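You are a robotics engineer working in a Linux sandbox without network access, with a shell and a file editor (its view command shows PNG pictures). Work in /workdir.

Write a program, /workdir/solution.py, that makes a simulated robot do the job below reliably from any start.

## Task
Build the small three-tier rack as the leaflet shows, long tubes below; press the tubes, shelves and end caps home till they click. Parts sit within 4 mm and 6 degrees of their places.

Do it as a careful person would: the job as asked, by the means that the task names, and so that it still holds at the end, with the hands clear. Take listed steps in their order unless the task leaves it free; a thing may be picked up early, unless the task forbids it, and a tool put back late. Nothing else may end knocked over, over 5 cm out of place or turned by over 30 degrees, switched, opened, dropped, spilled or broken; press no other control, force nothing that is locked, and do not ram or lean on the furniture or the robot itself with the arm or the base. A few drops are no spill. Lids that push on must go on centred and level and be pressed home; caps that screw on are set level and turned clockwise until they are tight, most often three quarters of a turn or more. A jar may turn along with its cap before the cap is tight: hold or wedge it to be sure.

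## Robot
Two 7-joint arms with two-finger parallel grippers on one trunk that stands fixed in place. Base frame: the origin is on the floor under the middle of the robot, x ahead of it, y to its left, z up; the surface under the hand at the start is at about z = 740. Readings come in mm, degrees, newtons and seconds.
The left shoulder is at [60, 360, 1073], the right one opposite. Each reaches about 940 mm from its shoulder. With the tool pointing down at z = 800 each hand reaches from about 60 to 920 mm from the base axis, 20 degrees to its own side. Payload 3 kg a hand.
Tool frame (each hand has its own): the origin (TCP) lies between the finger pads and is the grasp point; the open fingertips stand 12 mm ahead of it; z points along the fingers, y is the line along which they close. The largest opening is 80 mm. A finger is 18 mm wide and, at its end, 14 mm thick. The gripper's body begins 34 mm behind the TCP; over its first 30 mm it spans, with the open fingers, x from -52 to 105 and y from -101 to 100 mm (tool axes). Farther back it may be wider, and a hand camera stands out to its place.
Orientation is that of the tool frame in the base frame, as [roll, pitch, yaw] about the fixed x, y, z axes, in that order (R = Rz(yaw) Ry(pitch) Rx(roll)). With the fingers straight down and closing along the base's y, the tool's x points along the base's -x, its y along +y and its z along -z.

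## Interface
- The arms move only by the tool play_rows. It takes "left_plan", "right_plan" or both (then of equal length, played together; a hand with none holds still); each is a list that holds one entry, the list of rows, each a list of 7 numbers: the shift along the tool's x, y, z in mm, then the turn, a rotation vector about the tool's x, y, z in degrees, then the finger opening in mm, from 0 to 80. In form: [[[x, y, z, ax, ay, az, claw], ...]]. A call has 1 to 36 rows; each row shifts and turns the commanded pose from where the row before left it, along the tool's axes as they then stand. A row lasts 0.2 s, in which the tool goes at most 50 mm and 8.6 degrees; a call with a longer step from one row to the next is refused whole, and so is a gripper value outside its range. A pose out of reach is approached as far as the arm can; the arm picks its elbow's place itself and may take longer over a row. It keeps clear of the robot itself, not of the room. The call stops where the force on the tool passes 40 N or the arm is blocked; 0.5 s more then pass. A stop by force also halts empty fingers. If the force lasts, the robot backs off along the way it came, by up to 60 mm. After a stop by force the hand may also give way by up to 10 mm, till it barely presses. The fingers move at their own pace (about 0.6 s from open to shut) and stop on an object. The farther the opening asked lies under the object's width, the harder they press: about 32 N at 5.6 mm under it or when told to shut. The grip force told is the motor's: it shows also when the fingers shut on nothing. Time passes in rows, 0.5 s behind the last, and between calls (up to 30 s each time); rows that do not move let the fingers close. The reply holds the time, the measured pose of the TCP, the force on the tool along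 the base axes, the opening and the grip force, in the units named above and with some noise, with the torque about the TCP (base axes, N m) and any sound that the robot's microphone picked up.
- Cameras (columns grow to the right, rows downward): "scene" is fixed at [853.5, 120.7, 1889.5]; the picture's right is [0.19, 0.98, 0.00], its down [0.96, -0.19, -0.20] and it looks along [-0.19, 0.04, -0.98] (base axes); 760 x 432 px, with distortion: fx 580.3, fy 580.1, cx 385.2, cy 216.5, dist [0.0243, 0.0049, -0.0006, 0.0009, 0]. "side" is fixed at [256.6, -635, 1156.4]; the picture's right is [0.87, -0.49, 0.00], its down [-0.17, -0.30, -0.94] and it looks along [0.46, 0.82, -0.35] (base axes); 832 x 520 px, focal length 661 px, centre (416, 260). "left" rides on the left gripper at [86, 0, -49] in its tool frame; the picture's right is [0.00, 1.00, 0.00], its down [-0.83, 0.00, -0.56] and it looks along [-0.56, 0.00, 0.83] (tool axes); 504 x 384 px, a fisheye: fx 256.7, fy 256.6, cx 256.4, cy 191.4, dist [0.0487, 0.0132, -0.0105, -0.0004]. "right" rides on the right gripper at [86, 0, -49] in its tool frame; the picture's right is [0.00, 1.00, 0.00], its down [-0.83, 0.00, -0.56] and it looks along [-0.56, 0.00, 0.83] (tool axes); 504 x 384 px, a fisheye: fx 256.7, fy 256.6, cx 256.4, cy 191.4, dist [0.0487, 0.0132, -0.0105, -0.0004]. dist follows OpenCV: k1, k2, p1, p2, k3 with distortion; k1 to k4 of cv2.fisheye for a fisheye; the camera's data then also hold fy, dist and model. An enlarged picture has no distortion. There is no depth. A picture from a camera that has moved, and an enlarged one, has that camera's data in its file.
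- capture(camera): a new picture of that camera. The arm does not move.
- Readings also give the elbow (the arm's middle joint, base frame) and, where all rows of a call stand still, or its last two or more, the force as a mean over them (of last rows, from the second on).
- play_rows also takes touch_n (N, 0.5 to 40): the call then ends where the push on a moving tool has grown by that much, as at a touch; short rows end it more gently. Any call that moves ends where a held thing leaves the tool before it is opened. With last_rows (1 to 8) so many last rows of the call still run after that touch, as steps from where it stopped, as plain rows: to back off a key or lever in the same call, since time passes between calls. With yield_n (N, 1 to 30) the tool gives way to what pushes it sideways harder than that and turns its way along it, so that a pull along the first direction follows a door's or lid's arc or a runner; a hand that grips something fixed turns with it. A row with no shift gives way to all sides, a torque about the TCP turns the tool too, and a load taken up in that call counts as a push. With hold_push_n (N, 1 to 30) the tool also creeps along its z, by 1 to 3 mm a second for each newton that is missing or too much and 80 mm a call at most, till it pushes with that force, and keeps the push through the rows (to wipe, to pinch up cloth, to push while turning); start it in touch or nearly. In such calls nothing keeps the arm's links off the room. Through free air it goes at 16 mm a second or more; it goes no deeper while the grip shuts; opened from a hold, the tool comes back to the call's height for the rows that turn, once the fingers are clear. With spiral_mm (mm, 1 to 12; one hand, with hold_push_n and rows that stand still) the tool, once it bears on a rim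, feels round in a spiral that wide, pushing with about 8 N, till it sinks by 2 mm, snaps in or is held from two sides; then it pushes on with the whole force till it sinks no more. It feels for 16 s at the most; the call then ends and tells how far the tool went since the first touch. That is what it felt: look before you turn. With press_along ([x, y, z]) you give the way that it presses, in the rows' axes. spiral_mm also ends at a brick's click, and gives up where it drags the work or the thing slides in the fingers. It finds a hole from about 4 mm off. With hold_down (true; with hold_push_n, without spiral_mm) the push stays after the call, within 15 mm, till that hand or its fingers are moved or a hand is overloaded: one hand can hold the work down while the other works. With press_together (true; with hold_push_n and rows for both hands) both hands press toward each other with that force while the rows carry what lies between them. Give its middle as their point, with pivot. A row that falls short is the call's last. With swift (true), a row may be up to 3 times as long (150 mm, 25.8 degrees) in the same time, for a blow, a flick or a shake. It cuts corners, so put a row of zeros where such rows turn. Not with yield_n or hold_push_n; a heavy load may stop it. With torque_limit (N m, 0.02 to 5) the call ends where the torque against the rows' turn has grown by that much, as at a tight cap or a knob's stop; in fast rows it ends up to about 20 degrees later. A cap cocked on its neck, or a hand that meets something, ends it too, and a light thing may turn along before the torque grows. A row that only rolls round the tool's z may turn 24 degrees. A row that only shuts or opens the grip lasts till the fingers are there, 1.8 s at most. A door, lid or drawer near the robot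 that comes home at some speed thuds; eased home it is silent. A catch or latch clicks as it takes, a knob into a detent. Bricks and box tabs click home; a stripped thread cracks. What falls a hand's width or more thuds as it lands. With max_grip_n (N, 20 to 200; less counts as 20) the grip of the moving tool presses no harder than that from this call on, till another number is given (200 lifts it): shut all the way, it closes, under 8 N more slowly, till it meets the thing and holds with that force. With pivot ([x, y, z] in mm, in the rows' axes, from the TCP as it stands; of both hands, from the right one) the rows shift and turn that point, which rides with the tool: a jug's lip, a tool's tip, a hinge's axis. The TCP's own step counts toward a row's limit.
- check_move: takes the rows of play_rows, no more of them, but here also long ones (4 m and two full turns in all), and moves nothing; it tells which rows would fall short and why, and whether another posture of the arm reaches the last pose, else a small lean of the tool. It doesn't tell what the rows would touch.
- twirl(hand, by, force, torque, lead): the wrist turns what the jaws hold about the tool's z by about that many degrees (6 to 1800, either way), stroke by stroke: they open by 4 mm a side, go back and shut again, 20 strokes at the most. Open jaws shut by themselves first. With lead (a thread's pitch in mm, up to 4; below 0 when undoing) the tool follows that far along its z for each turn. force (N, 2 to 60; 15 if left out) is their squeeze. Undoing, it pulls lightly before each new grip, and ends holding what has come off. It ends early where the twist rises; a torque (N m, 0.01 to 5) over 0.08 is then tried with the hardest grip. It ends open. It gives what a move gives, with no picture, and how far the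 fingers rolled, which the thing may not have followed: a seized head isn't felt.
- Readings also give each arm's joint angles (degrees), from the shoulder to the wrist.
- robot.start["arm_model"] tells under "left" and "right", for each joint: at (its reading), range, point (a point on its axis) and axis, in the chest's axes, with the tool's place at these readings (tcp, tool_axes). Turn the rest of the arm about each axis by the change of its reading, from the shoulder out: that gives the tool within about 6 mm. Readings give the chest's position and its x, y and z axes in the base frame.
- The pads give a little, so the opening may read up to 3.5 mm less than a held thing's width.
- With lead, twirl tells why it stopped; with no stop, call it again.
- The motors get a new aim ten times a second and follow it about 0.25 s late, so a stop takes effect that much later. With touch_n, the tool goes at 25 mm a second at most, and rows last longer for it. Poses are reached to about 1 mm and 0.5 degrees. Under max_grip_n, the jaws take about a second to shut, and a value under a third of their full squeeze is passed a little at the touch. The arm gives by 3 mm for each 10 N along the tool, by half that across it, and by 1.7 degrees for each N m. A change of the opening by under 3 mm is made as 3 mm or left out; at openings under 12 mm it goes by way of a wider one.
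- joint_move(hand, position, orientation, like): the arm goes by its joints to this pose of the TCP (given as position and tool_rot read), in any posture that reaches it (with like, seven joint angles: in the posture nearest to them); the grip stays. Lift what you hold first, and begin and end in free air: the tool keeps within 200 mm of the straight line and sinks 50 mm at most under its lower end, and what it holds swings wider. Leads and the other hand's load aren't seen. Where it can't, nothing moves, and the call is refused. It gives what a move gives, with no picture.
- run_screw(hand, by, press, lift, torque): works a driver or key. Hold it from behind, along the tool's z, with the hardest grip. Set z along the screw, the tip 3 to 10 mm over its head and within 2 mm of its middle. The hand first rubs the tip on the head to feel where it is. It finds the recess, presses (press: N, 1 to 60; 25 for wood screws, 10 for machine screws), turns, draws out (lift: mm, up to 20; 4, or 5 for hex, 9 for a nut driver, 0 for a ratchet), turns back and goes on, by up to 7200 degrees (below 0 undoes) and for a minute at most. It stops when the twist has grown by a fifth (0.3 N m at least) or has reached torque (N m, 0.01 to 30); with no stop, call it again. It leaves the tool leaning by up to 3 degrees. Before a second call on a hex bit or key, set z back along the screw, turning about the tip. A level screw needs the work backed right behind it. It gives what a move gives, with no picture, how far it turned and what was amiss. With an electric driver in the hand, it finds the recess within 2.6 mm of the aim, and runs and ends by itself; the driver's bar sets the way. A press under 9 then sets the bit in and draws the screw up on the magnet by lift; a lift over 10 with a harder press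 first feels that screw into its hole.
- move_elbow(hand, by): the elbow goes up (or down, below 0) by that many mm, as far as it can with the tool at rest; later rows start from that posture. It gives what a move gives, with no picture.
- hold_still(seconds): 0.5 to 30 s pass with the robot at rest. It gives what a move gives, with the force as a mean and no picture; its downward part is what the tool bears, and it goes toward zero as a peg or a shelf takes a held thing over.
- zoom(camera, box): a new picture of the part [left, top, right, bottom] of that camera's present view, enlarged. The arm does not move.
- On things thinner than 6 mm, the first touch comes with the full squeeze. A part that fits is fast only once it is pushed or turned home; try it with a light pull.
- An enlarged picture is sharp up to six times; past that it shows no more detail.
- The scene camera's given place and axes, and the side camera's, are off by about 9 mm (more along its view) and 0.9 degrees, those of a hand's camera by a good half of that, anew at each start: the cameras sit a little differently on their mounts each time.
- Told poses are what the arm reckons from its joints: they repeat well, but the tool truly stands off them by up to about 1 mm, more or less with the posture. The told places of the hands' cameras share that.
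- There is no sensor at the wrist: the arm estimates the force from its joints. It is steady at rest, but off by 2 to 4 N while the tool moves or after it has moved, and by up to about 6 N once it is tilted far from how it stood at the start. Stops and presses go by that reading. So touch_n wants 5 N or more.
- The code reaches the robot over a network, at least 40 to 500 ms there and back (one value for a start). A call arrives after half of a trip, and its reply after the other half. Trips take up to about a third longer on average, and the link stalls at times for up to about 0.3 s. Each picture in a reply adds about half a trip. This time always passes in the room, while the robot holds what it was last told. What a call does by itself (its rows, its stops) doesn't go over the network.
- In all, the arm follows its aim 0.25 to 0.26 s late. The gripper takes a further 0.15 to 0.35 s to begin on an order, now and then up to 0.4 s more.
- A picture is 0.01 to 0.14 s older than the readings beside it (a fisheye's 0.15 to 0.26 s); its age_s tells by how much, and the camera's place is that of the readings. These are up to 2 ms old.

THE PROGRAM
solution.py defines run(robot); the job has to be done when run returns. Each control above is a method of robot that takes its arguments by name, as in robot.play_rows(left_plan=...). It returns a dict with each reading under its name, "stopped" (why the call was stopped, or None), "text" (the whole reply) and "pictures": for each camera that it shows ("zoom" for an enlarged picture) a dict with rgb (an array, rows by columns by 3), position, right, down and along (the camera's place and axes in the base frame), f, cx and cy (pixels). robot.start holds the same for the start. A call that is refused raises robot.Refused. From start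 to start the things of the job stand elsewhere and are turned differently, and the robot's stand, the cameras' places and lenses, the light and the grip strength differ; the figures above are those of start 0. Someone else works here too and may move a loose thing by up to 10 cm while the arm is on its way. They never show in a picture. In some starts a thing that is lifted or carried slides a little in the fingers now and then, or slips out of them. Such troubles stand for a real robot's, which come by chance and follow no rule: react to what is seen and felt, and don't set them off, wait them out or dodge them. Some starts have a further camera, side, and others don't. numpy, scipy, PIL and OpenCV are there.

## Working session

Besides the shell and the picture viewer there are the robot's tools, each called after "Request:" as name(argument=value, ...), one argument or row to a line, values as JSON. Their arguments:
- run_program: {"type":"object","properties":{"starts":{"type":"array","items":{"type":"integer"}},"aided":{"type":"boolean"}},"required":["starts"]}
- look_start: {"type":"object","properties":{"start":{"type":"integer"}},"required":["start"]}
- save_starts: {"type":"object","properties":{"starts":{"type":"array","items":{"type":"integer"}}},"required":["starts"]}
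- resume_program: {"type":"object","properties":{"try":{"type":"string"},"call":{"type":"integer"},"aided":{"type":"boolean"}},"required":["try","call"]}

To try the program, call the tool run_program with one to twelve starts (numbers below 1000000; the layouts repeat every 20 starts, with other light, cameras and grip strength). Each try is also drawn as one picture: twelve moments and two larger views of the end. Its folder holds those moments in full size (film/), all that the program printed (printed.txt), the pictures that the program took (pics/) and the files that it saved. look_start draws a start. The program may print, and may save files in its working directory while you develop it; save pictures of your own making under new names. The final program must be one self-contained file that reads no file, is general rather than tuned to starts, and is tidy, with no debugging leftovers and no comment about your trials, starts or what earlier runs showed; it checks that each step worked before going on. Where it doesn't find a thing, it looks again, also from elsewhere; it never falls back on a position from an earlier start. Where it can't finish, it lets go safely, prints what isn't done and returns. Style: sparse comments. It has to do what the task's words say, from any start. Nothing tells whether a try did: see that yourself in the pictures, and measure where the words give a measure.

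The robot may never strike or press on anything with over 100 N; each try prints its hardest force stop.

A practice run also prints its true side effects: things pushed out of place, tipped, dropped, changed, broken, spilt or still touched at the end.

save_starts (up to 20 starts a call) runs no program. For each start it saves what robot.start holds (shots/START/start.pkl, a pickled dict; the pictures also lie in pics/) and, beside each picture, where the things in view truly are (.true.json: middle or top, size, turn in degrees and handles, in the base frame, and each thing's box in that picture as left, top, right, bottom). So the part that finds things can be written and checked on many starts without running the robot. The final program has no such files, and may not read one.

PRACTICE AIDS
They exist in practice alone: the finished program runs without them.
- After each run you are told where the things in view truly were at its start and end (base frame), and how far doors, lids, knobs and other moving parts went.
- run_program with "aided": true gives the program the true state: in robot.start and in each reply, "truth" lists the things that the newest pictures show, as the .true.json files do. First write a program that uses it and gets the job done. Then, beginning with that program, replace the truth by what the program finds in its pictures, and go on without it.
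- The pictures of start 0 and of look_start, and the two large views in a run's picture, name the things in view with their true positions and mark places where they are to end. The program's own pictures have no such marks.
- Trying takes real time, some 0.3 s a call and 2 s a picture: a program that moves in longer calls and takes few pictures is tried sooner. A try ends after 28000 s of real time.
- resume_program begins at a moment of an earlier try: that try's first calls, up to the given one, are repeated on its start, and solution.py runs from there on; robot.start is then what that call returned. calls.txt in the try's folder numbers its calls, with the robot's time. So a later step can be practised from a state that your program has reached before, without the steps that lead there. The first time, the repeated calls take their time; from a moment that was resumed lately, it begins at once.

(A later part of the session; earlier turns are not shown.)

```bash
cd /workdir && cat src/b_view.py src/d_arm.py
```

```text
# ---------------------------------------------------------------- fitting models to pictures

def finger_boxes(opening):
    half = opening / 2
    return [box for s in (-1, 1) for box in (Box((-10, s * half, -12), (10, s * (half + 15), 12)),
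                                             Box((-12, s * (half + 2), -36), (12, s * (half + 28), -10)))]


def camera_pose(picture):
    axes = np.c_[picture["right"], picture["down"], picture["along"]]
    return frame(picture["position"], Rotation.from_matrix(axes).as_matrix())


def project(picture, camera, points):
    p = (np.asarray(points, float) - camera[:3, 3]) @ camera[:3, :3]
    if picture.get("model") == "fisheye":
        r = np.maximum(np.hypot(p[..., 0], p[..., 1]), 1e-9)
        angle = np.arctan2(r, p[..., 2])
        gain = angle * np.polyval([*picture["dist"][::-1], 1], np.minimum(angle, 1.35) ** 2) / r
    else:
        gain = 1 / np.maximum(p[..., 2], 1e-6)
    return np.stack([picture["cx"] + picture["f"] * p[..., 0] * gain,
                     picture["cy"] + picture.get("fy", picture["f"]) * p[..., 1] * gain], -1)


def remounted(camera, tool, error):
    """The camera pose with its mounting error (shift and turn in the tool's axes) taken in."""
    axes = tool[:3, :3]
    return frame(camera[:3, 3] + axes @ error[:3], rot(axes @ error[3:]) @ camera[:3, :3])


def sample(image, uv):
    uv = uv.astype(np.float32)
    return cv2.remap(image, uv[..., 0], uv[..., 1], cv2.INTER_LINEAR, borderMode=cv2.BORDER_REPLICATE)


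class View:
    """A picture from a hand camera. `error` is that hand's own array, so later calibration reaches old views."""

    def __init__(self, picture, tool, opening, error):
        self.picture, self.tool, self.error, self.hand = picture, tool, error, id(error)
        self.told = camera_pose(picture)
        self.image = cv2.GaussianBlur(picture["rgb"].astype(np.float32), (0, 0), 0.9)
        self.fingers = [(box, tool) for box in finger_boxes(opening)]

    @property
    def camera(self):
        return remounted(self.told, self.tool, self.error)

    @property
    def eye(self):
        return self.camera[:3, 3]

    def project(self, points):
        return project(self.picture, self.camera, points)

    def scale(self, points):
        """Pixels per mm."""
        return self.picture["f"] / norm(points - self.eye, axis=-1)

    def inside(self, uv):
        return ((uv > 3) & (uv < np.array(self.image.shape[1::-1]) - 4)).all(-1)

    def sees(self, points):
        """Whether the points lie in the picture, away from the gripper."""
        ray = (points - self.eye) @ self.tool[:3, :3]
        return self.inside(self.project(points)) & (-ray[..., 0] < 1.19 * ray[..., 2])

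    def outline(self, model, T, blockers=(), silhouette=False, across=(0, 0, 0)):
        """Visible edge points and their tangents in the model's frame, but for the edges that run along `across`.

        The tangents of a silhouette all run the same way round.
        """
        back, eye = inv(T), self.eye
        points, tangents = [], []
        for solid, pose in model:
            p, t = solid.edges(apply(inv(pose) @ back, eye), 2.0)
            points.append(apply(pose, p))
            tangents.append(t @ pose[:3, :3].T)
        points, tangents = np.vstack(points), np.vstack(tangents)
        keep = self.inside(self.project(apply(T, points))) & (abs(tangents @ across) < 0.9)
        points, tangents, own_eye = points[keep], tangents[keep], apply(back, eye)
        keep = ~hidden(model, points, own_eye, -0.12)
        keep &= ~hidden([*self.fingers, *blockers], apply(T, points), eye, 1.5)
        if silhouette:
            aside = unit(np.cross(points - own_eye, tangents))
            covered = [hidden(model, own_eye + 3 * (points + s * aside - own_eye), own_eye, 0) for s in (-1, 1)]
            keep &= ~(covered[0] & covered[1])
            tangents[covered[0]] *= -1
        return points[keep], tangents[keep]

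    def normals(self, points, tangents):
        uv = self.project(points)
        return uv, unit(self.project(points + 0.2 * tangents) - uv)[:, ::-1] * [1, -1]

    def edges_near(self, T, points, tangents, reach, dark=False):
        """For each model point the likeliest picture edge within `reach` pixels: place, normal and weight."""
        uv, normal = self.normals(apply(T, points), tangents @ T[:3, :3].T)
        offsets = np.arange(-reach - 1, reach + 1.01, 0.5)
        across = uv[:, None] + offsets[:, None] * normal[:, None]
        along = (normal[:, ::-1] * [1, -1])[:, None]
        profile = sum(sample(self.image, across + k * along) for k in (-1.2, 0, 1.2)) / 3
        change = profile[:, 2:] - profile[:, :-2]
        slope = norm(change, axis=2) * (change.sum(2) > 0 if dark else 1)
        a, b, c, offsets = slope[:, :-2], slope[:, 1:-1], slope[:, 2:], offsets[2:-2]
        merit = np.where((b >= a) & (b > c), b / (b + 8) * np.exp(-0.5 * (offsets / reach) ** 2), 0)
        best = np.arange(len(uv)), merit.argmax(1)
        a, b, c, found = a[best], b[best], c[best], merit[best] > 0
        offset = found * (offsets[best[1]] + 0.25 * (a - c) / np.minimum(a - 2 * b + c, -1e-6))
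        return uv + offset[:, None] * normal, normal, found * b ** 2 / (b ** 2 + 16)


def steps(span, step):
    return step * np.arange(-(span // step), span // step + 1)


def edge_scores(view, model, poses, shifts, step, **outline):
    """How well the outline lies on the picture's edges, blurred to suit the step, for each shift of each pose."""
    T, scores = poses[len(poses) // 2], np.zeros((len(shifts), len(poses)))
    points, tangents = view.outline(model, T, **outline)
    if len(points) < 8:
        return scores
    some = slice(None, None, len(points) // 200 + 1)
    points, tangents = points[some], tangents[some]
    image = cv2.GaussianBlur(view.image, (0, 0), max(0.4 * step * view.scale(apply(T, points)).mean(), 0.3))
    slopes = np.dstack([cv2.Sobel(image, -1, 1, 0), cv2.Sobel(image, -1, 0, 1)]) / 8
    for k, pose in enumerate(poses):
        normal = view.normals(apply(pose, points), tangents @ pose[:3, :3].T)[1].astype(np.float32)
        uv = view.project(apply(pose, points + shifts[:, None]))
        both = sample(slopes, uv)
        slope = norm(both[..., :3] * normal[:, :1] + both[..., 3:] * normal[:, 1:], axis=2) * view.inside(uv)
        scores[:, k] = (slope / (slope + 5)).mean(1)
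    return scores


def search(view, model, poses, shifts, step, count=1, **outline):
    """The few distinct shifted poses that score best."""
    scores, best = edge_scores(view, model, poses, shifts, step, **outline), []
    while scores.any() and len(best) < count:
        shift, k = np.unravel_index(scores.argmax(), scores.shape)
        best.append(poses[k] @ frame(shifts[shift]))
        scores[norm(shifts - shifts[shift], axis=1) < 3.1 * step] = 0
    return best or [poses[len(poses) // 2]]


def slide(view, model, T, span, step, turns=(0,), count=1, **outline):
    shifts = np.array(list(product(steps(span, step), steps(span, step), [0])))
    return search(view, model, [T @ flat(0, 0, 0, turn) for turn in turns], shifts, step, count, **outline)


def fit(views, model, prior, sigma, reaches=(6, 4, 3, 2, 2), start=None, **outline):
    """Refines a pose against picture edges. Returns it with the share of the outline that was matched."""
    x = np.zeros(6) if start is None else untwist(inv(prior) @ start)
    stiffness = np.array(sigma, float) ** -2
    for reach in reaches:
        T, matches, scales = prior @ twist(x), [], []
        for view in views:
            points, tangents = view.outline(model, T, **outline)
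            if len(points) >= 8:
                edges = view.edges_near(T, points, tangents, reach, dark=outline.get("silhouette"))
                matches.append((view.picture, view.camera, points, *edges))
                scales.append(view.scale(apply(T, points)))
        if not matches:
            return T, 0.0
        weights = np.concatenate([match[-1] for match in matches])

        def misses(x):
            T = prior @ twist(x)
            return np.concatenate([((project(picture, camera, apply(T, points)) - uv) * normal).sum(1)
                                   for picture, camera, points, uv, normal, _ in matches])

        miss = misses(x)
        J = np.array([(misses(x + 1e-3 * e) - miss) / 1e-3 for e in np.eye(6)]).T
        for _ in range(3):
            w = weights / (1 + (miss / max(reach / 4, 0.4)) ** 2) / 4
            x = x - np.linalg.solve(J.T @ (J * w[:, None]) + np.diag(stiffness), J.T @ (w * miss) + stiffness * x)
            miss = misses(x)
    return prior @ twist(x), float((weights * (abs(miss) < np.maximum(0.8, 0.3 * np.concatenate(scales)))).mean())


def likeliest(fits):
    return max(fits, key=lambda found: found[1], default=(None, 0))


def level(T):
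    return flat(*T[:3, 3], yaw_of(T))


def locate(views, model, T, span, turn=0.0, count=1, **outline):
    """Finds an upright thing near T."""
    step = max(span / 6, 1.0)
    sigma = (3, 3, 0.3, 0.02, 0.02, 2 if turn else 0.01)
    guesses = [T] + slide(views[0], model, T, span, step, steps(turn, step), count, **outline)
    T, quality = likeliest(fit(views, model, guess, sigma, **outline) for guess in guesses)
    return level(T), quality


def locate_part(views, part, span, turn, **outline):
    """Finds a part near its pose, resting as it does. Returns its pose and how well it is seen."""
    rest, stand = resting(part.kind, part.lean), part.stand
    turn *= part.kind not in ROUND or part.lean % 180 != 0
    T, quality = locate(views, placed(part.kind.model, rest), stand, span, turn, silhouette=part.kind.dark, **outline)
    return flat(*T[:2, 3], stand[2, 3], yaw_of(T)) @ rest, quality


def agreement(views, part, blockers):
    """How well the pictures show a part, each taken on its own."""
    return np.mean([fit([view], part.kind.model, part.T, (0.7, 0.7, 0.7, 0.02, 0.02, 0.5), (4, 3, 2),
                        blockers=blockers, silhouette=part.kind.dark)[1] for view in views])


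def solve_mounting(sightings, model, T, error):
    """Fits a camera's mounting error and the pose of a thing on the table that it saw from several sides."""
    spread = np.array([5, 5, 5, 0.5, 0.5, 0.5, 12, 12, 0.01, 0.05, 0.05, 3])
    T = raised(T, TABLE - T[2, 3])

    def misses(x):
        pose = T @ twist(x[6:])
        return np.concatenate(
            [((project(view.picture, remounted(view.told, view.tool, x[:6]), apply(pose, points)) - uv) * normal).sum(1)
             * np.sqrt(weight) for view, points, uv, normal, weight in sightings] + [3 * x / spread])

    x = least_squares(misses, np.r_[error, np.zeros(6)], loss="soft_l1").x
    return x[:6], level(T @ twist(x[6:]))


def tube_slides(view, kind, T, knocked):
    """How far a held tube may have slid down: its side is smooth, so the first sharp edge along it is near its top."""
    slides = np.arange(32, -12, -0.25)
    middle = apply(T, UP * (kind.height - slides[:, None]))
    uv = view.project(middle + steps(1.5, 0.5)[:, None, None] * view.tool[:3, 1])
    slope = norm(np.diff(sample(view.image, uv).mean(0), axis=0), axis=1) / norm(np.diff(uv[0], axis=0), axis=1)
    first = slides[np.argmax(np.r_[slope, np.inf] > 10)]
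    return np.arange(first - 6, first + 3, 0.7) if first > 6 or knocked else [0]


def find_held(view, kind, taken, knocked):
    """The pose of a part in the fingers, in the tool's frame. Since it was taken it may have slid down or swung."""
    tool, up, tube = view.tool, taken[:3, 2], kind in TUBES
    model = placed(kind.model, taken)
    slides = tube_slides(view, kind, tool @ taken, knocked) if tube else np.arange(-4, 22, 0.7)
    shifts = np.array([[x, y, 0] - dz * up for x in steps(0 if tube else 3, 1) for y in steps(1, 1) for dz in slides])
    swings = [steps(1.2, 0.4)] + [steps(12, 0.4) if tube else steps(20, 2)] * (knocked or not tube)
    guesses = [search(view, model, [tool @ frame(R=rot([0, a, 0])) for a in angles], shifts, 0.7, across=up * tube)[0]
               for angles in swings]
    found = []
    for guess in guesses + [tool] * int(min(slides) < 3):
        T, quality = fit([view], model, guess, (1.2, 0.7, 0.7 if tube else 2, 0.7, 2, 0.5), (5, 4, 3, 2, 2))
        quality = (quality + fit([view], model, T, [0.01] * 6, (2,), across=up * tube)[1]) / 2
        moved = untwist(inv(tool) @ T)
        doubt = 0.15 * ramp(norm(moved[:3]), 2, 6) + 0.03 * min(abs(moved[4]), 6)
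        found.append((quality - doubt * (0.3 if knocked and tube else 1), quality, T))
    _, quality, T = max(found, key=lambda f: f[0])
    return inv(tool) @ T @ taken, quality

# ---------------------------------------------------------------- the arms

UPPER_ARM, FOREARM, HAND_LENGTH, WRIST_OFFSET = 326.6, 392.8, 207.0, 88.0
FOREARM_BALLS = np.array([(0, 0, 66), (0, 75, 60), (75, 75, 56), (150, 55, 56), (220, 0, 72)])
HAND_BOXES = [Box((-36, -102, -125), (36, 102, -34)), Box((-54, -35, -125), (-30, 35, -42)),
              Box((30, -9, -115), (80, 9, -55)), Box((66, -16, -76), (107, 16, -34)), Box((-62, -62, -300), (62, 62, -115))]


def pitch(vector, outward):
    return np.degrees(np.arctan2((vector * outward).sum(-1), -vector[..., 2]))


class Arm:
    def __init__(self, robot, side):
        self.robot, self.side, self.sign = robot, side, 1 if side == "left" else -1
        self.reading = robot.start
        self.shoulder = np.add(robot.start["chest position"], robot.start["arm_model"][side]["point"][1])
        self.lens = robot.start["pictures"][side]
        self.mount = inv(self.pose) @ camera_pose(self.lens)
        self.error = np.zeros(6)
        self.opening = min(self.read("grip_width"), 80)
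        self.home = down((390, 390 * self.sign, 1130))
        self.load = self.taken = self.let_go = self.grip = self.pushing_at = None
        self.parked = self.clicked = self.knocked = False
        self.snags = []

    def read(self, name):
        return self.reading[f"{self.side}_{name}"]

    @property
    def pose(self):
        return frame(self.read("position"), Rotation.from_euler("xyz", self.read("tool_rot"), degrees=True).as_matrix())

    def heading(self, position):
        offset = position[..., :2] - self.shoulder[:2]
        return np.degrees(np.arctan2(offset[..., 1], offset[..., 0]))

    def roll(self, poses):
        """About the angle of the last joint."""
        return wrap(self.sign * (yaw_of(poses) - self.heading(poses[..., :3, 3])) + 45) - 45

    def posture(self, poses):
        """Wrist, elbow and a measure of awkwardness (infinite out of reach) for tool poses, with the elbow up."""
        axis = poses[:, :3, 2]
        flange = poses[:, :3, 3] - HAND_LENGTH * axis
        outward = unit((flange - self.shoulder) * [1, 1, 0])
        wrist = flange - WRIST_OFFSET * unit(outward - (outward * axis).sum(1)[:, None] * axis)
        span = norm(wrist - self.shoulder, axis=1)
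        along = (wrist - self.shoulder) / span[:, None]
        foot = (UPPER_ARM ** 2 - FOREARM ** 2 + span ** 2) / (2 * span)
        rise = np.sqrt(np.maximum(UPPER_ARM ** 2 - foot ** 2, 0))
        elbow = self.shoulder + foot[:, None] * along + rise[:, None] * unit(UP - along[:, 2:] * along)
        bend = pitch(wrist - elbow, outward) - 12 - pitch(axis, outward)
        sideways = np.degrees(np.arcsin(abs((axis * np.cross(UP, outward)).sum(1))))
        skew = sideways / np.maximum(abs(bend), 8)
        roll = self.roll(poses)
        cost = 4 * ramp(span, 660, 705) ** 2 + 2 * ramp(span, 300, 250) + 3 * skew + (roll / 110) ** 2 + sideways / 20
        reached = (span < 705) & (span > 250) & (bend > -25) & (skew < 0.9) & (roll > -185) & (roll < 98)
        return wrist, elbow, np.where(reached, cost, np.inf)

    def balls(self, poses):
        """Centres of the FOREARM_BALLS. The forearm bulges out on the inner side of the wrist."""
        wrist, elbow, _ = self.posture(poses)
        inner = self.sign * unit(np.cross(wrist - self.shoulder, UP))
        return np.stack([wrist + along * unit(elbow - wrist) + aside * inner for along, aside, _ in FOREARM_BALLS], 1)

    def line(self, start, goal, step=40.0):
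        turn = (self.sign * (self.roll(goal) - self.roll(start))
                + self.heading(goal[:3, 3]) - self.heading(start[:3, 3]))
        rest = rotvec(start[:3, :3].T @ rot([0, 0, -turn]) @ goal[:3, :3])
        shift = goal[:3, 3] - start[:3, 3]
        count = int(max(1, np.ceil(norm(shift) / step), np.ceil((abs(turn) + norm(rest)) / 8.2)))
        return [frame(start[:3, 3] + t * shift, rot([0, 0, t * turn]) @ start[:3, :3] @ rot(t * rest))
                for t in np.arange(1, count + 1) / count]

    def ways(self, goal):
        """Ways to the goal and how roundabout each is. They may back out first or come in from the front."""
        start = self.pose
        hub = np.array([540, 170 * self.sign, max(start[2, 3], goal[2, 3])])
        ends = [(0, [], [])]
        for back, aside in product((110, 220), (0, -50, 50)):
            detour, shift = (back + abs(aside)) / 110, flat(-back, aside, 0)
            ends += [(detour, [shift @ start], []), (detour, [], [shift @ goal])]
        for detour, first, last in ends:
            a, b = [*first, start][0], [*last, goal][0]
            turns = [[], [frame(b[:3, 3], a[:3, :3])], [frame(a[:3, 3], b[:3, :3])],
                     [frame(hub, a[:3, :3]), frame(hub, b[:3, :3])], [down(hub, yaw_of(a)), down(hub, yaw_of(b))]]
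            for extra, turn in enumerate(turns):
                yield detour + extra, [*first, *turn, *last, goal]

    def play(self, poses, **options):
        """Plays the poses. Returns whether a touch ended the move; any other stop is trouble."""
        self.parked = False
        for first in range(0, len(poses), 36):
            batch = poses[first:first + 36]
            start = poses[first - 1] if first else self.pose if self.pushing_at is None else self.pushing_at
            rows = [[*map(float, untwist(inv(a) @ b)), float(self.opening)] for a, b in zip([start] + batch, batch)]
            self.reading = self.robot.play_rows(**{self.side + "_plan": [rows]}, **options)
            trace(self, batch[-1], options)  # dev
            self.pushing_at = batch[-1] if "touch_n" in options and not self.reading["stopped"] else None
            self.clicked |= "snap" in str(self.reading.get("heard", ""))
            self.check_load()
            if self.reading["stopped"]:
                if "touch_n" in options:
                    return True
                raise Trouble(f"the {self.side} arm was stopped: {self.reading['stopped']}")
        if norm(self.pose[:3, 3] - poses[-1][:3, 3]) > 12 and "touch_n" not in options:
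            raise Trouble(f"the {self.side} arm fell short")
        return False

    def check_load(self):
        if self.load and not self.holds():
            self.unload()
            raise Slipped(f"the {self.let_go.kind.name} left the fingers")

    def unload(self):
        self.let_go, self.load = Part(self.load.kind, self.pose @ self.load.T), None

    def straighten(self):
        """Straight moves let the elbow wander sideways; this brings it back with the tool at rest."""
        joints, pose = self.read("joint angles"), self.pose
        if abs(joints[2]) > 16:
            like = [-self.sign * self.heading(pose[:3, 3]), joints[1], 0, joints[3], 0, joints[5], self.roll(pose)]
            try:
                self.reading = self.robot.joint_move(hand=self.side, position=self.read("position"),
                                                     orientation=self.read("tool_rot"), like=[*map(float, like)])
            except self.robot.Refused:
                log('refused joint move')
                return
            log('   straight', self.side, joints, self.read("joint angles")[2], untwist(inv(pose) @ self.pose))
            self.check_load()

    def follow(self, waypoints, step=40.0, rest=0, **options):
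        poses = [self.pose]
        for goal in waypoints:
            poses += self.line(poses[-1], goal, step)
        return self.play(poses[1:] + poses[-1:] * rest, **options)

    def lift(self, height, step=30.0):
        self.follow([raised(self.pose, height)], step)

    def lower(self, start, goal, step=4.0, touch=7.0):
        """Feels its way from start down to goal. Returns by how much it stays above the goal."""
        self.follow([start, goal], step, touch_n=touch)
        return self.pose[2, 3] - goal[2, 3]

    def set_opening(self, opening):
        self.opening = opening
        self.play([self.pose])

    def release(self):
        self.unload()
        self.set_opening(self.grip.opening)

    def holds(self):
        low, high = self.grip.widths
        return low < self.read("grip_width") < high

    def look(self, points=None):
        """A wide picture, or an enlarged one that takes in the points."""
        if points is None:
            picture = self.robot.capture(camera=self.side)["pictures"][self.side]
        else:
            uv = project(self.lens, self.pose @ self.mount, points)
            size = np.array(self.lens["rgb"].shape[1::-1])
            half = np.clip(np.ptp(uv, axis=0) / 2 + 10, 75, size / 2)
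            middle = np.clip((uv.min(0) + uv.max(0)) / 2, half, size - half)
            low, high = np.clip([middle - half, middle + half], 0, size)
            picture = self.robot.zoom(camera=self.side, box=[float(v) for v in (*low, *high)])["pictures"]["zoom"]
        return View(picture, self.pose, self.read("grip_width"), self.error)
```

```bash
cd /workdir && P=runs/050_start180/pics; python3 dev/tile.py /tmp/t.png 4 380 $P/057_zoom.png $P/062_zoom.png $P/066_zoom.png $P/071_zoom.png $P/187_zoom.png $P/221_zoom.png $P/243_zoom.png $P/278_zoom.png $P/300_zoom.png $P/307_zoom.png $P/314_zoom.png $P/320_zoom.png; cat dev/lib.py; cat src/z_dev.py
```

```text
import sys,pickle,json,glob,time,os
exec(''.join(open(f).read() for f in sorted(glob.glob('/workdir/src/[a-y]_*.py'))))
np.set_printoptions(precision=2,suppress=True,linewidth=180)
VERB=[True]
def log(*a):
    if VERB[0]: print('   ',*[x if isinstance(x,(str,bool)) else np.round(x,2) for x in a])
def show(*a): pass
versus=lambda *a: ''
trace=map_picture=show_world=keep_views=checkpoint=show
def from_pics(d):
    E={k:np.zeros(6) for k in('left','right')}; V=[]; RC=Rotation.from_matrix(np.c_[[0,1,0],[-.8269,0,-.5624],[-.5624,0,.8269]]).as_matrix()
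    for f in sorted(glob.glob(d+'/pics/*.json')):
        side=f.split('_')[-1][:-5]
        if side in E and '/000_' not in f:
            p=json.load(open(f)); p['rgb']=cv2.imread(f[:-5]+'.png')[:,:,::-1].copy()
            V.append(View(p,camera_pose(p)@inv(frame((86,0,-49.4),RC)),80,E[side]))
    return V
def overlay(view,*items,z=1):
    im=cv2.resize(np.ascontiguousarray(view.picture['rgb'][:,:,::-1]),None,fx=z,fy=z,interpolation=cv2.INTER_CUBIC)
    for model,T in items:
        P,_=view.outline(model,T)
        for u in (view.project(apply(T,P))+.5)*z-.5: cv2.circle(im,(int(u[0]*16),int(u[1]*16)),10,(0,255,255),-1,cv2.LINE_AA,4)
    return im
def cases(runs,tag,name):
    """saved (view, T, logline) for pictures of that tag whose log line mentions name"""
    out=[]
    for d in sorted(sum((glob.glob('/workdir/runs/'+r) for r in runs.split()),[])):
        L=open(d+'/log.txt').read().splitlines()
        for i,l in enumerate(L):
            if ' pic o' in l and l.endswith(tag):
                line=L[i-1] if tag=='held' else L[i+1]
                f=d+'/'+l.split()[-1]+'.pkl'
                if name in line and os.path.exists(f):
                    p,tool,err,half,Ts=pickle.load(open(f,'rb')); v=View(p,tool,2*abs(half+15),err); v.file=f[14:-4]; v.after=L[i+1]; out.append((v,Ts[0],line))
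    return out

import pickle, time, sys, os
np.set_printoptions(precision=2, suppress=True, linewidth=200)
LOG = open('log.txt', 'w')
T0, COUNT, CLOCK, TRUTH = time.time(), [0], [0], {}
def log(*a): print(f'[{CLOCK[0]:.0f}|{time.time()-T0:.0f}]', *[x if isinstance(x, (str, bool)) else np.round(x, 2) for x in a], flush=True, file=LOG)
def trace(arm, goal, options):
    r = arm.reading; CLOCK[0] = r['time_s']; e = untwist(inv(goal) @ arm.pose)
    extra = {k: v for k, v in r.items() if not k.startswith(('left', 'right', 'chest')) and k not in ('text', 'pictures', 'time_s', 'stopped', 'truth') and not k.startswith(('hardest', 'stops so'))}
    q = arm.read('joint angles')
    if extra or r['stopped'] or norm(e[:3]) > 2.5 or norm(e[3:]) > 1 or abs(q[4]) > 45:
        log('   ..', arm.side, arm.pose[:3, 3], e, arm.read('force'), arm.read('grip_width'), (r['stopped'] or '')[:90], str(extra or '')[:200], str(q) if abs(q[4]) > 45 else '')
def show(view, tag, quality, *items):
    COUNT[0] += 1; im = np.ascontiguousarray(view.picture['rgb'][:, :, ::-1])
    for model, T in items:
        P, _ = view.outline(model, T)
        for u in view.project(apply(T, P)): cv2.circle(im, (int(u[0] * 16), int(u[1] * 16)), 12, (0, 255, 255), -1, cv2.LINE_AA, 4)
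    cv2.putText(im, f'{quality:.2f}', (4, im.shape[0] - 8), 0, .6, (255, 0, 255), 2)
    cv2.imwrite(f'o{COUNT[0]:03d}_{tag}.jpg', im); log('   pic', f'o{COUNT[0]:03d}_{tag}')
    if SAVE: pickle.dump((view.picture, view.tool, view.error.copy(), view.fingers[0][0].lo[1], [T for _, T in items]), open(f'o{COUNT[0]:03d}_{tag}.pkl', 'wb'))
def map_picture(S, room):
    im = np.dstack([S.layer('dark', 26), S.layer('table', 0) * .4 + room.top * .3, S.layer('wood', 24) * .5 + S.layer('red', 24)]) * 255; return np.ascontiguousarray(im.clip(0, 255).astype(np.uint8))
def show_world(job, im):
    w = job.world; COUNT[0] += 1; im = im.copy()
    for p in w.parts + ([w.rack.deck] if w.rack else []):
        c = (apply(p.T, p.kind.box.corners()[[0, 2, 6, 4]])[:, :2] - ORIGIN) / CELL; cv2.polylines(im, [np.int32(c[:, ::-1].round())], True, (255, 255, 255), 1)
    cv2.imwrite(f'o{COUNT[0]:03d}_map.png', im[::-1, ::-1])
    log('WORLD', f'o{COUNT[0]:03d}', str([(p.kind.name[:5], *np.round(p.xy).astype(int).tolist()) for p in w.parts]))
def keep_views(job, views):
    pickle.dump(([(v.picture, v.tool, 0 if v.error is job.arms[0].error else 1) for v in views], [a.error for a in job.arms], TRUTH), open(f'survey{COUNT[0]:03d}.pkl', 'wb'))
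def checkpoint(job, views):
    w = job.world; pickle.dump((w.room.top, [(p.kind.name, p.T) for p in w.parts], TRUTH), open('world.pkl', 'wb'))
    if STOP == 'survey': raise Trouble('checkpoint')
def versus(kind, T, tool=None):
    c = apply(T, [0, 0, kind.height / 2]); ts = [t for t in LAST if all(w in t['name'] for w in kind.name.split())]
    if not ts: return '-'
    t = min(ts, key=lambda t: norm(t['centre'] - c)); d = t['centre'] - c
    if norm(d) > 120: return '-'
    if tool is not None: d = d @ tool[:3, :3]
    return f"T{np.round(d, 1)} tilt {t['tilt']}/{lean_of(T):.1f} dyaw {wrap(t['yaw'] - yaw_of(T), 180):.0f}"
class Spy:
    def __init__(s, r): s.r = r
    def __getattr__(s, k):
        f = getattr(s.r, k)
        if not callable(f) or k == 'Refused': return f
        def g(**a):
            r = f(**a)
            if k in ('capture', 'zoom'):
                for t in r.get('truth') or []: TRUTH[(t['name'], tuple(t['centre']))] = t
                LAST[:] = r.get('truth') or []
            return r
        return g
LAST = []
_run = run
def run(robot):
    try: _run(Spy(robot))
    except Exception:
        import traceback; traceback.print_exc(file=LOG); LOG.flush(); print('CRASH', traceback.format_exc().splitlines()[-1])
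    import resource; log('MEM', resource.getrusage(resource.RUSAGE_SELF).ru_maxrss // 1024, time.process_time())

# practice harness: lets go of a load on purpose to exercise the recovery
def harness():
    rng = np.random.default_rng(); left = [4]
    chance = {CAP: .3, PANEL: .3, LONG: .06, SHORT: .06, BLACK: .2, BLUE: .2, RED: .2}
    _pick, _play = Job.pick, Arm.play
    def pick(self, move):
        move.arm.fuse = None
        if left[0] and move.grip not in TOPPLED.values() and rng.random() < chance[move.part.kind]:
            move.arm.fuse = int(rng.integers(2, 22))
        _pick(self, move)
    def play(self, poses, **options):
        if self.load and getattr(self, 'fuse', None) is not None and 'touch_n' not in options:
            if len(poses) <= self.fuse: self.fuse -= len(poses)
            else:
                k, self.fuse = self.fuse, None; left[0] -= 1; batch = poses[:k + 3]
                rows = [[*map(float, untwist(inv(a) @ b)), 0.0 if i < k else float(self.grip.widths[1] + 6)] for i, (a, b) in enumerate(zip([self.pose] + batch, batch))]
                self.robot.play_rows(**{self.side + '_plan': [rows]})
                self.reading = self.robot.hold_still(seconds=.5)
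                log('DROP', self.load.kind.name, self.pose[:3, 3]); self.pushing_at = None
                return _play(self, [self.pose])
        return _play(self, poses, **options)
    Job.pick, Arm.play = pick, play

def decker():
    rng = np.random.default_rng(); _insert, _step = Job.insert, Job.step
    plan = {int(rng.choice([18, 17, 16, 15])): rng.choice(['deck', 'deck', 'block']), int(rng.choice([11, 10, 9, 8])): rng.choice(['deck', 'deck', 'block'])}
    if rng.random() < .7: plan[int(rng.choice([14, 13]))] = 'deck'
    def insert(self, arm, seat):
        where = plan.pop(len(self.todo), None)
        if where:
            w = self.world; deck, block = w.rack.deck.T, w.of(BLOCK)[0].T
            T = deck @ flat(rng.uniform(-50, 50), rng.uniform(-25, 25), 24) if where == 'deck' else block @ flat(rng.uniform(-70, 70), 0, 26) if where == 'block' else flat(*(deck[:2, 3] * .45 + block[:2, 3] * .55), TABLE)
            held = arm.pose @ arm.load.T
            self.travel(arm, frame(T[:3, 3] + [0, 0, 110 if arm.load.kind is PANEL else rng.uniform(25, 60) + 50 * (where == 'block')] - held[:3, 3]) @ arm.pose)
            log('DROP', arm.load.kind.name, str(where), T[:3, 3])
            if rng.random() < .5 and where == 'deck': arm.follow([arm.pose @ twist([0, 0, 0, 12, 0, 0] if arm.load.kind is PANEL else [0, 0, 0, 0, -14, 0])], rest=1); log('tilted')
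            arm.robot.play_rows(**{arm.side + '_plan': [[[0., 0, 0, 0, 0, 0, 26.]] * 3]}); arm.robot.hold_still(seconds=1.)
            arm.lift(40)
        return _insert(self, arm, seat)
    def step(self):
        if len(self.todo) <= 7: self.todo = []; return
        return _step(self)
    Job.insert, Job.step = insert, step

def shifter():
    _step, at = Job.step, [[14, 13], [7, 6], [4, 3, 2]]
    rng = np.random.default_rng(); at = [int(rng.choice(a)) for a in at]
    def step(self):
        if len(self.todo) in at and not self.to_press:
            at.remove(len(self.todo)); self.just_surveyed = True; log('SHIFT', len(self.todo)); return self.shift_rack()
        return _step(self)
    Job.step = step

def righter():
    toppler({PANEL: 1, LONG: 1}, True)
    _step, first = Job.step, [1]
    def step(self):
        if first and self.world.rack:
            first.pop(); moves = []
            for cap in self.world.of(CAP):
                fake = Part(CAP, cap.T @ resting(CAP, 180))
                moves.append((self.planner.pass_on(self.world.without(cap).with_part(fake), fake, self.world.rack.deck), cap, fake))
            move, cap, fake = min(moves, key=lambda m: m[0].cost)
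            self.world = self.world.without(cap).with_part(fake)
            _find, _meas = Job.find_part, Job.measure_load
            def find(s, arm, part): _find(s, arm, cap); part.T = flat(*cap.xy, TABLE, yaw_of(part.T)) @ resting(CAP, 180)
            Job.find_part, Job.measure_load = find, lambda *a: None
            try: self.pick(move); move = self.hand_over(move); n = len(self.world.parts); self.set_down(move.arm, move.goal)
            finally: Job.find_part, Job.measure_load = _find, _meas
            log('DROP upturned cap'); cap = self.world.parts[-1]; self.world = self.world.without(cap); self.world = self.world.with_part(self.inspect(cap)[0]); return
        if len(self.todo) <= 12: self.todo = []; return
        return _step(self)
    Job.step = step

def toppler(chance={CAP: .2, PANEL: .4, LONG: .04, SHORT: .04}, once=False):
    rng = np.random.default_rng(); left = [2]
    _pick, _play = Job.pick, Arm.play
    def pick(self, move):
        move.arm.fuse = None
        if left[0] and move.grip in GRIPS.values() and rng.random() < chance.get(move.part.kind, 0):
            move.arm.fuse = int(rng.integers(7, 16))
        _pick(self, move)
    def play(self, poses, **options):
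        if self.load and getattr(self, 'fuse', None) is not None and 'touch_n' not in options:
            if len(poses) <= self.fuse: self.fuse -= len(poses)
            else:
                k, self.fuse = self.fuse, None; left[0] -= 1; kind = self.load.kind
                if once: chance[kind] = 0
                if k: _play(self, poses[:k])
                side = rng.choice([-1, 1]); turn = [7 * side, 0, 0] if kind is PANEL else [0, -8, 0]; n = 4 if kind in (PANEL, LONG, SHORT) else 6
                up = list(-self.pose[2, :3] * -25); go = lambda rows: self.robot.play_rows(**{self.side + '_plan': [[[float(v) for v in r] for r in rows]]})
                w = self.grip.widths[1] + 14
                go([[0, 0, 0, *turn, 0]] * n); go([[0] * 6 + [w]] * 4)
                go([[0, 0, 0, *-np.array(turn), w]] * n); go([[0] * 7])
                self.reading = self.robot.hold_still(seconds=.5)
                log('DROP', kind.name, self.pose[:3, 3]); self.pushing_at = None
                return _play(self, [self.pose])
        return _play(self, poses, **options)
    Job.pick, Arm.play = pick, play
```

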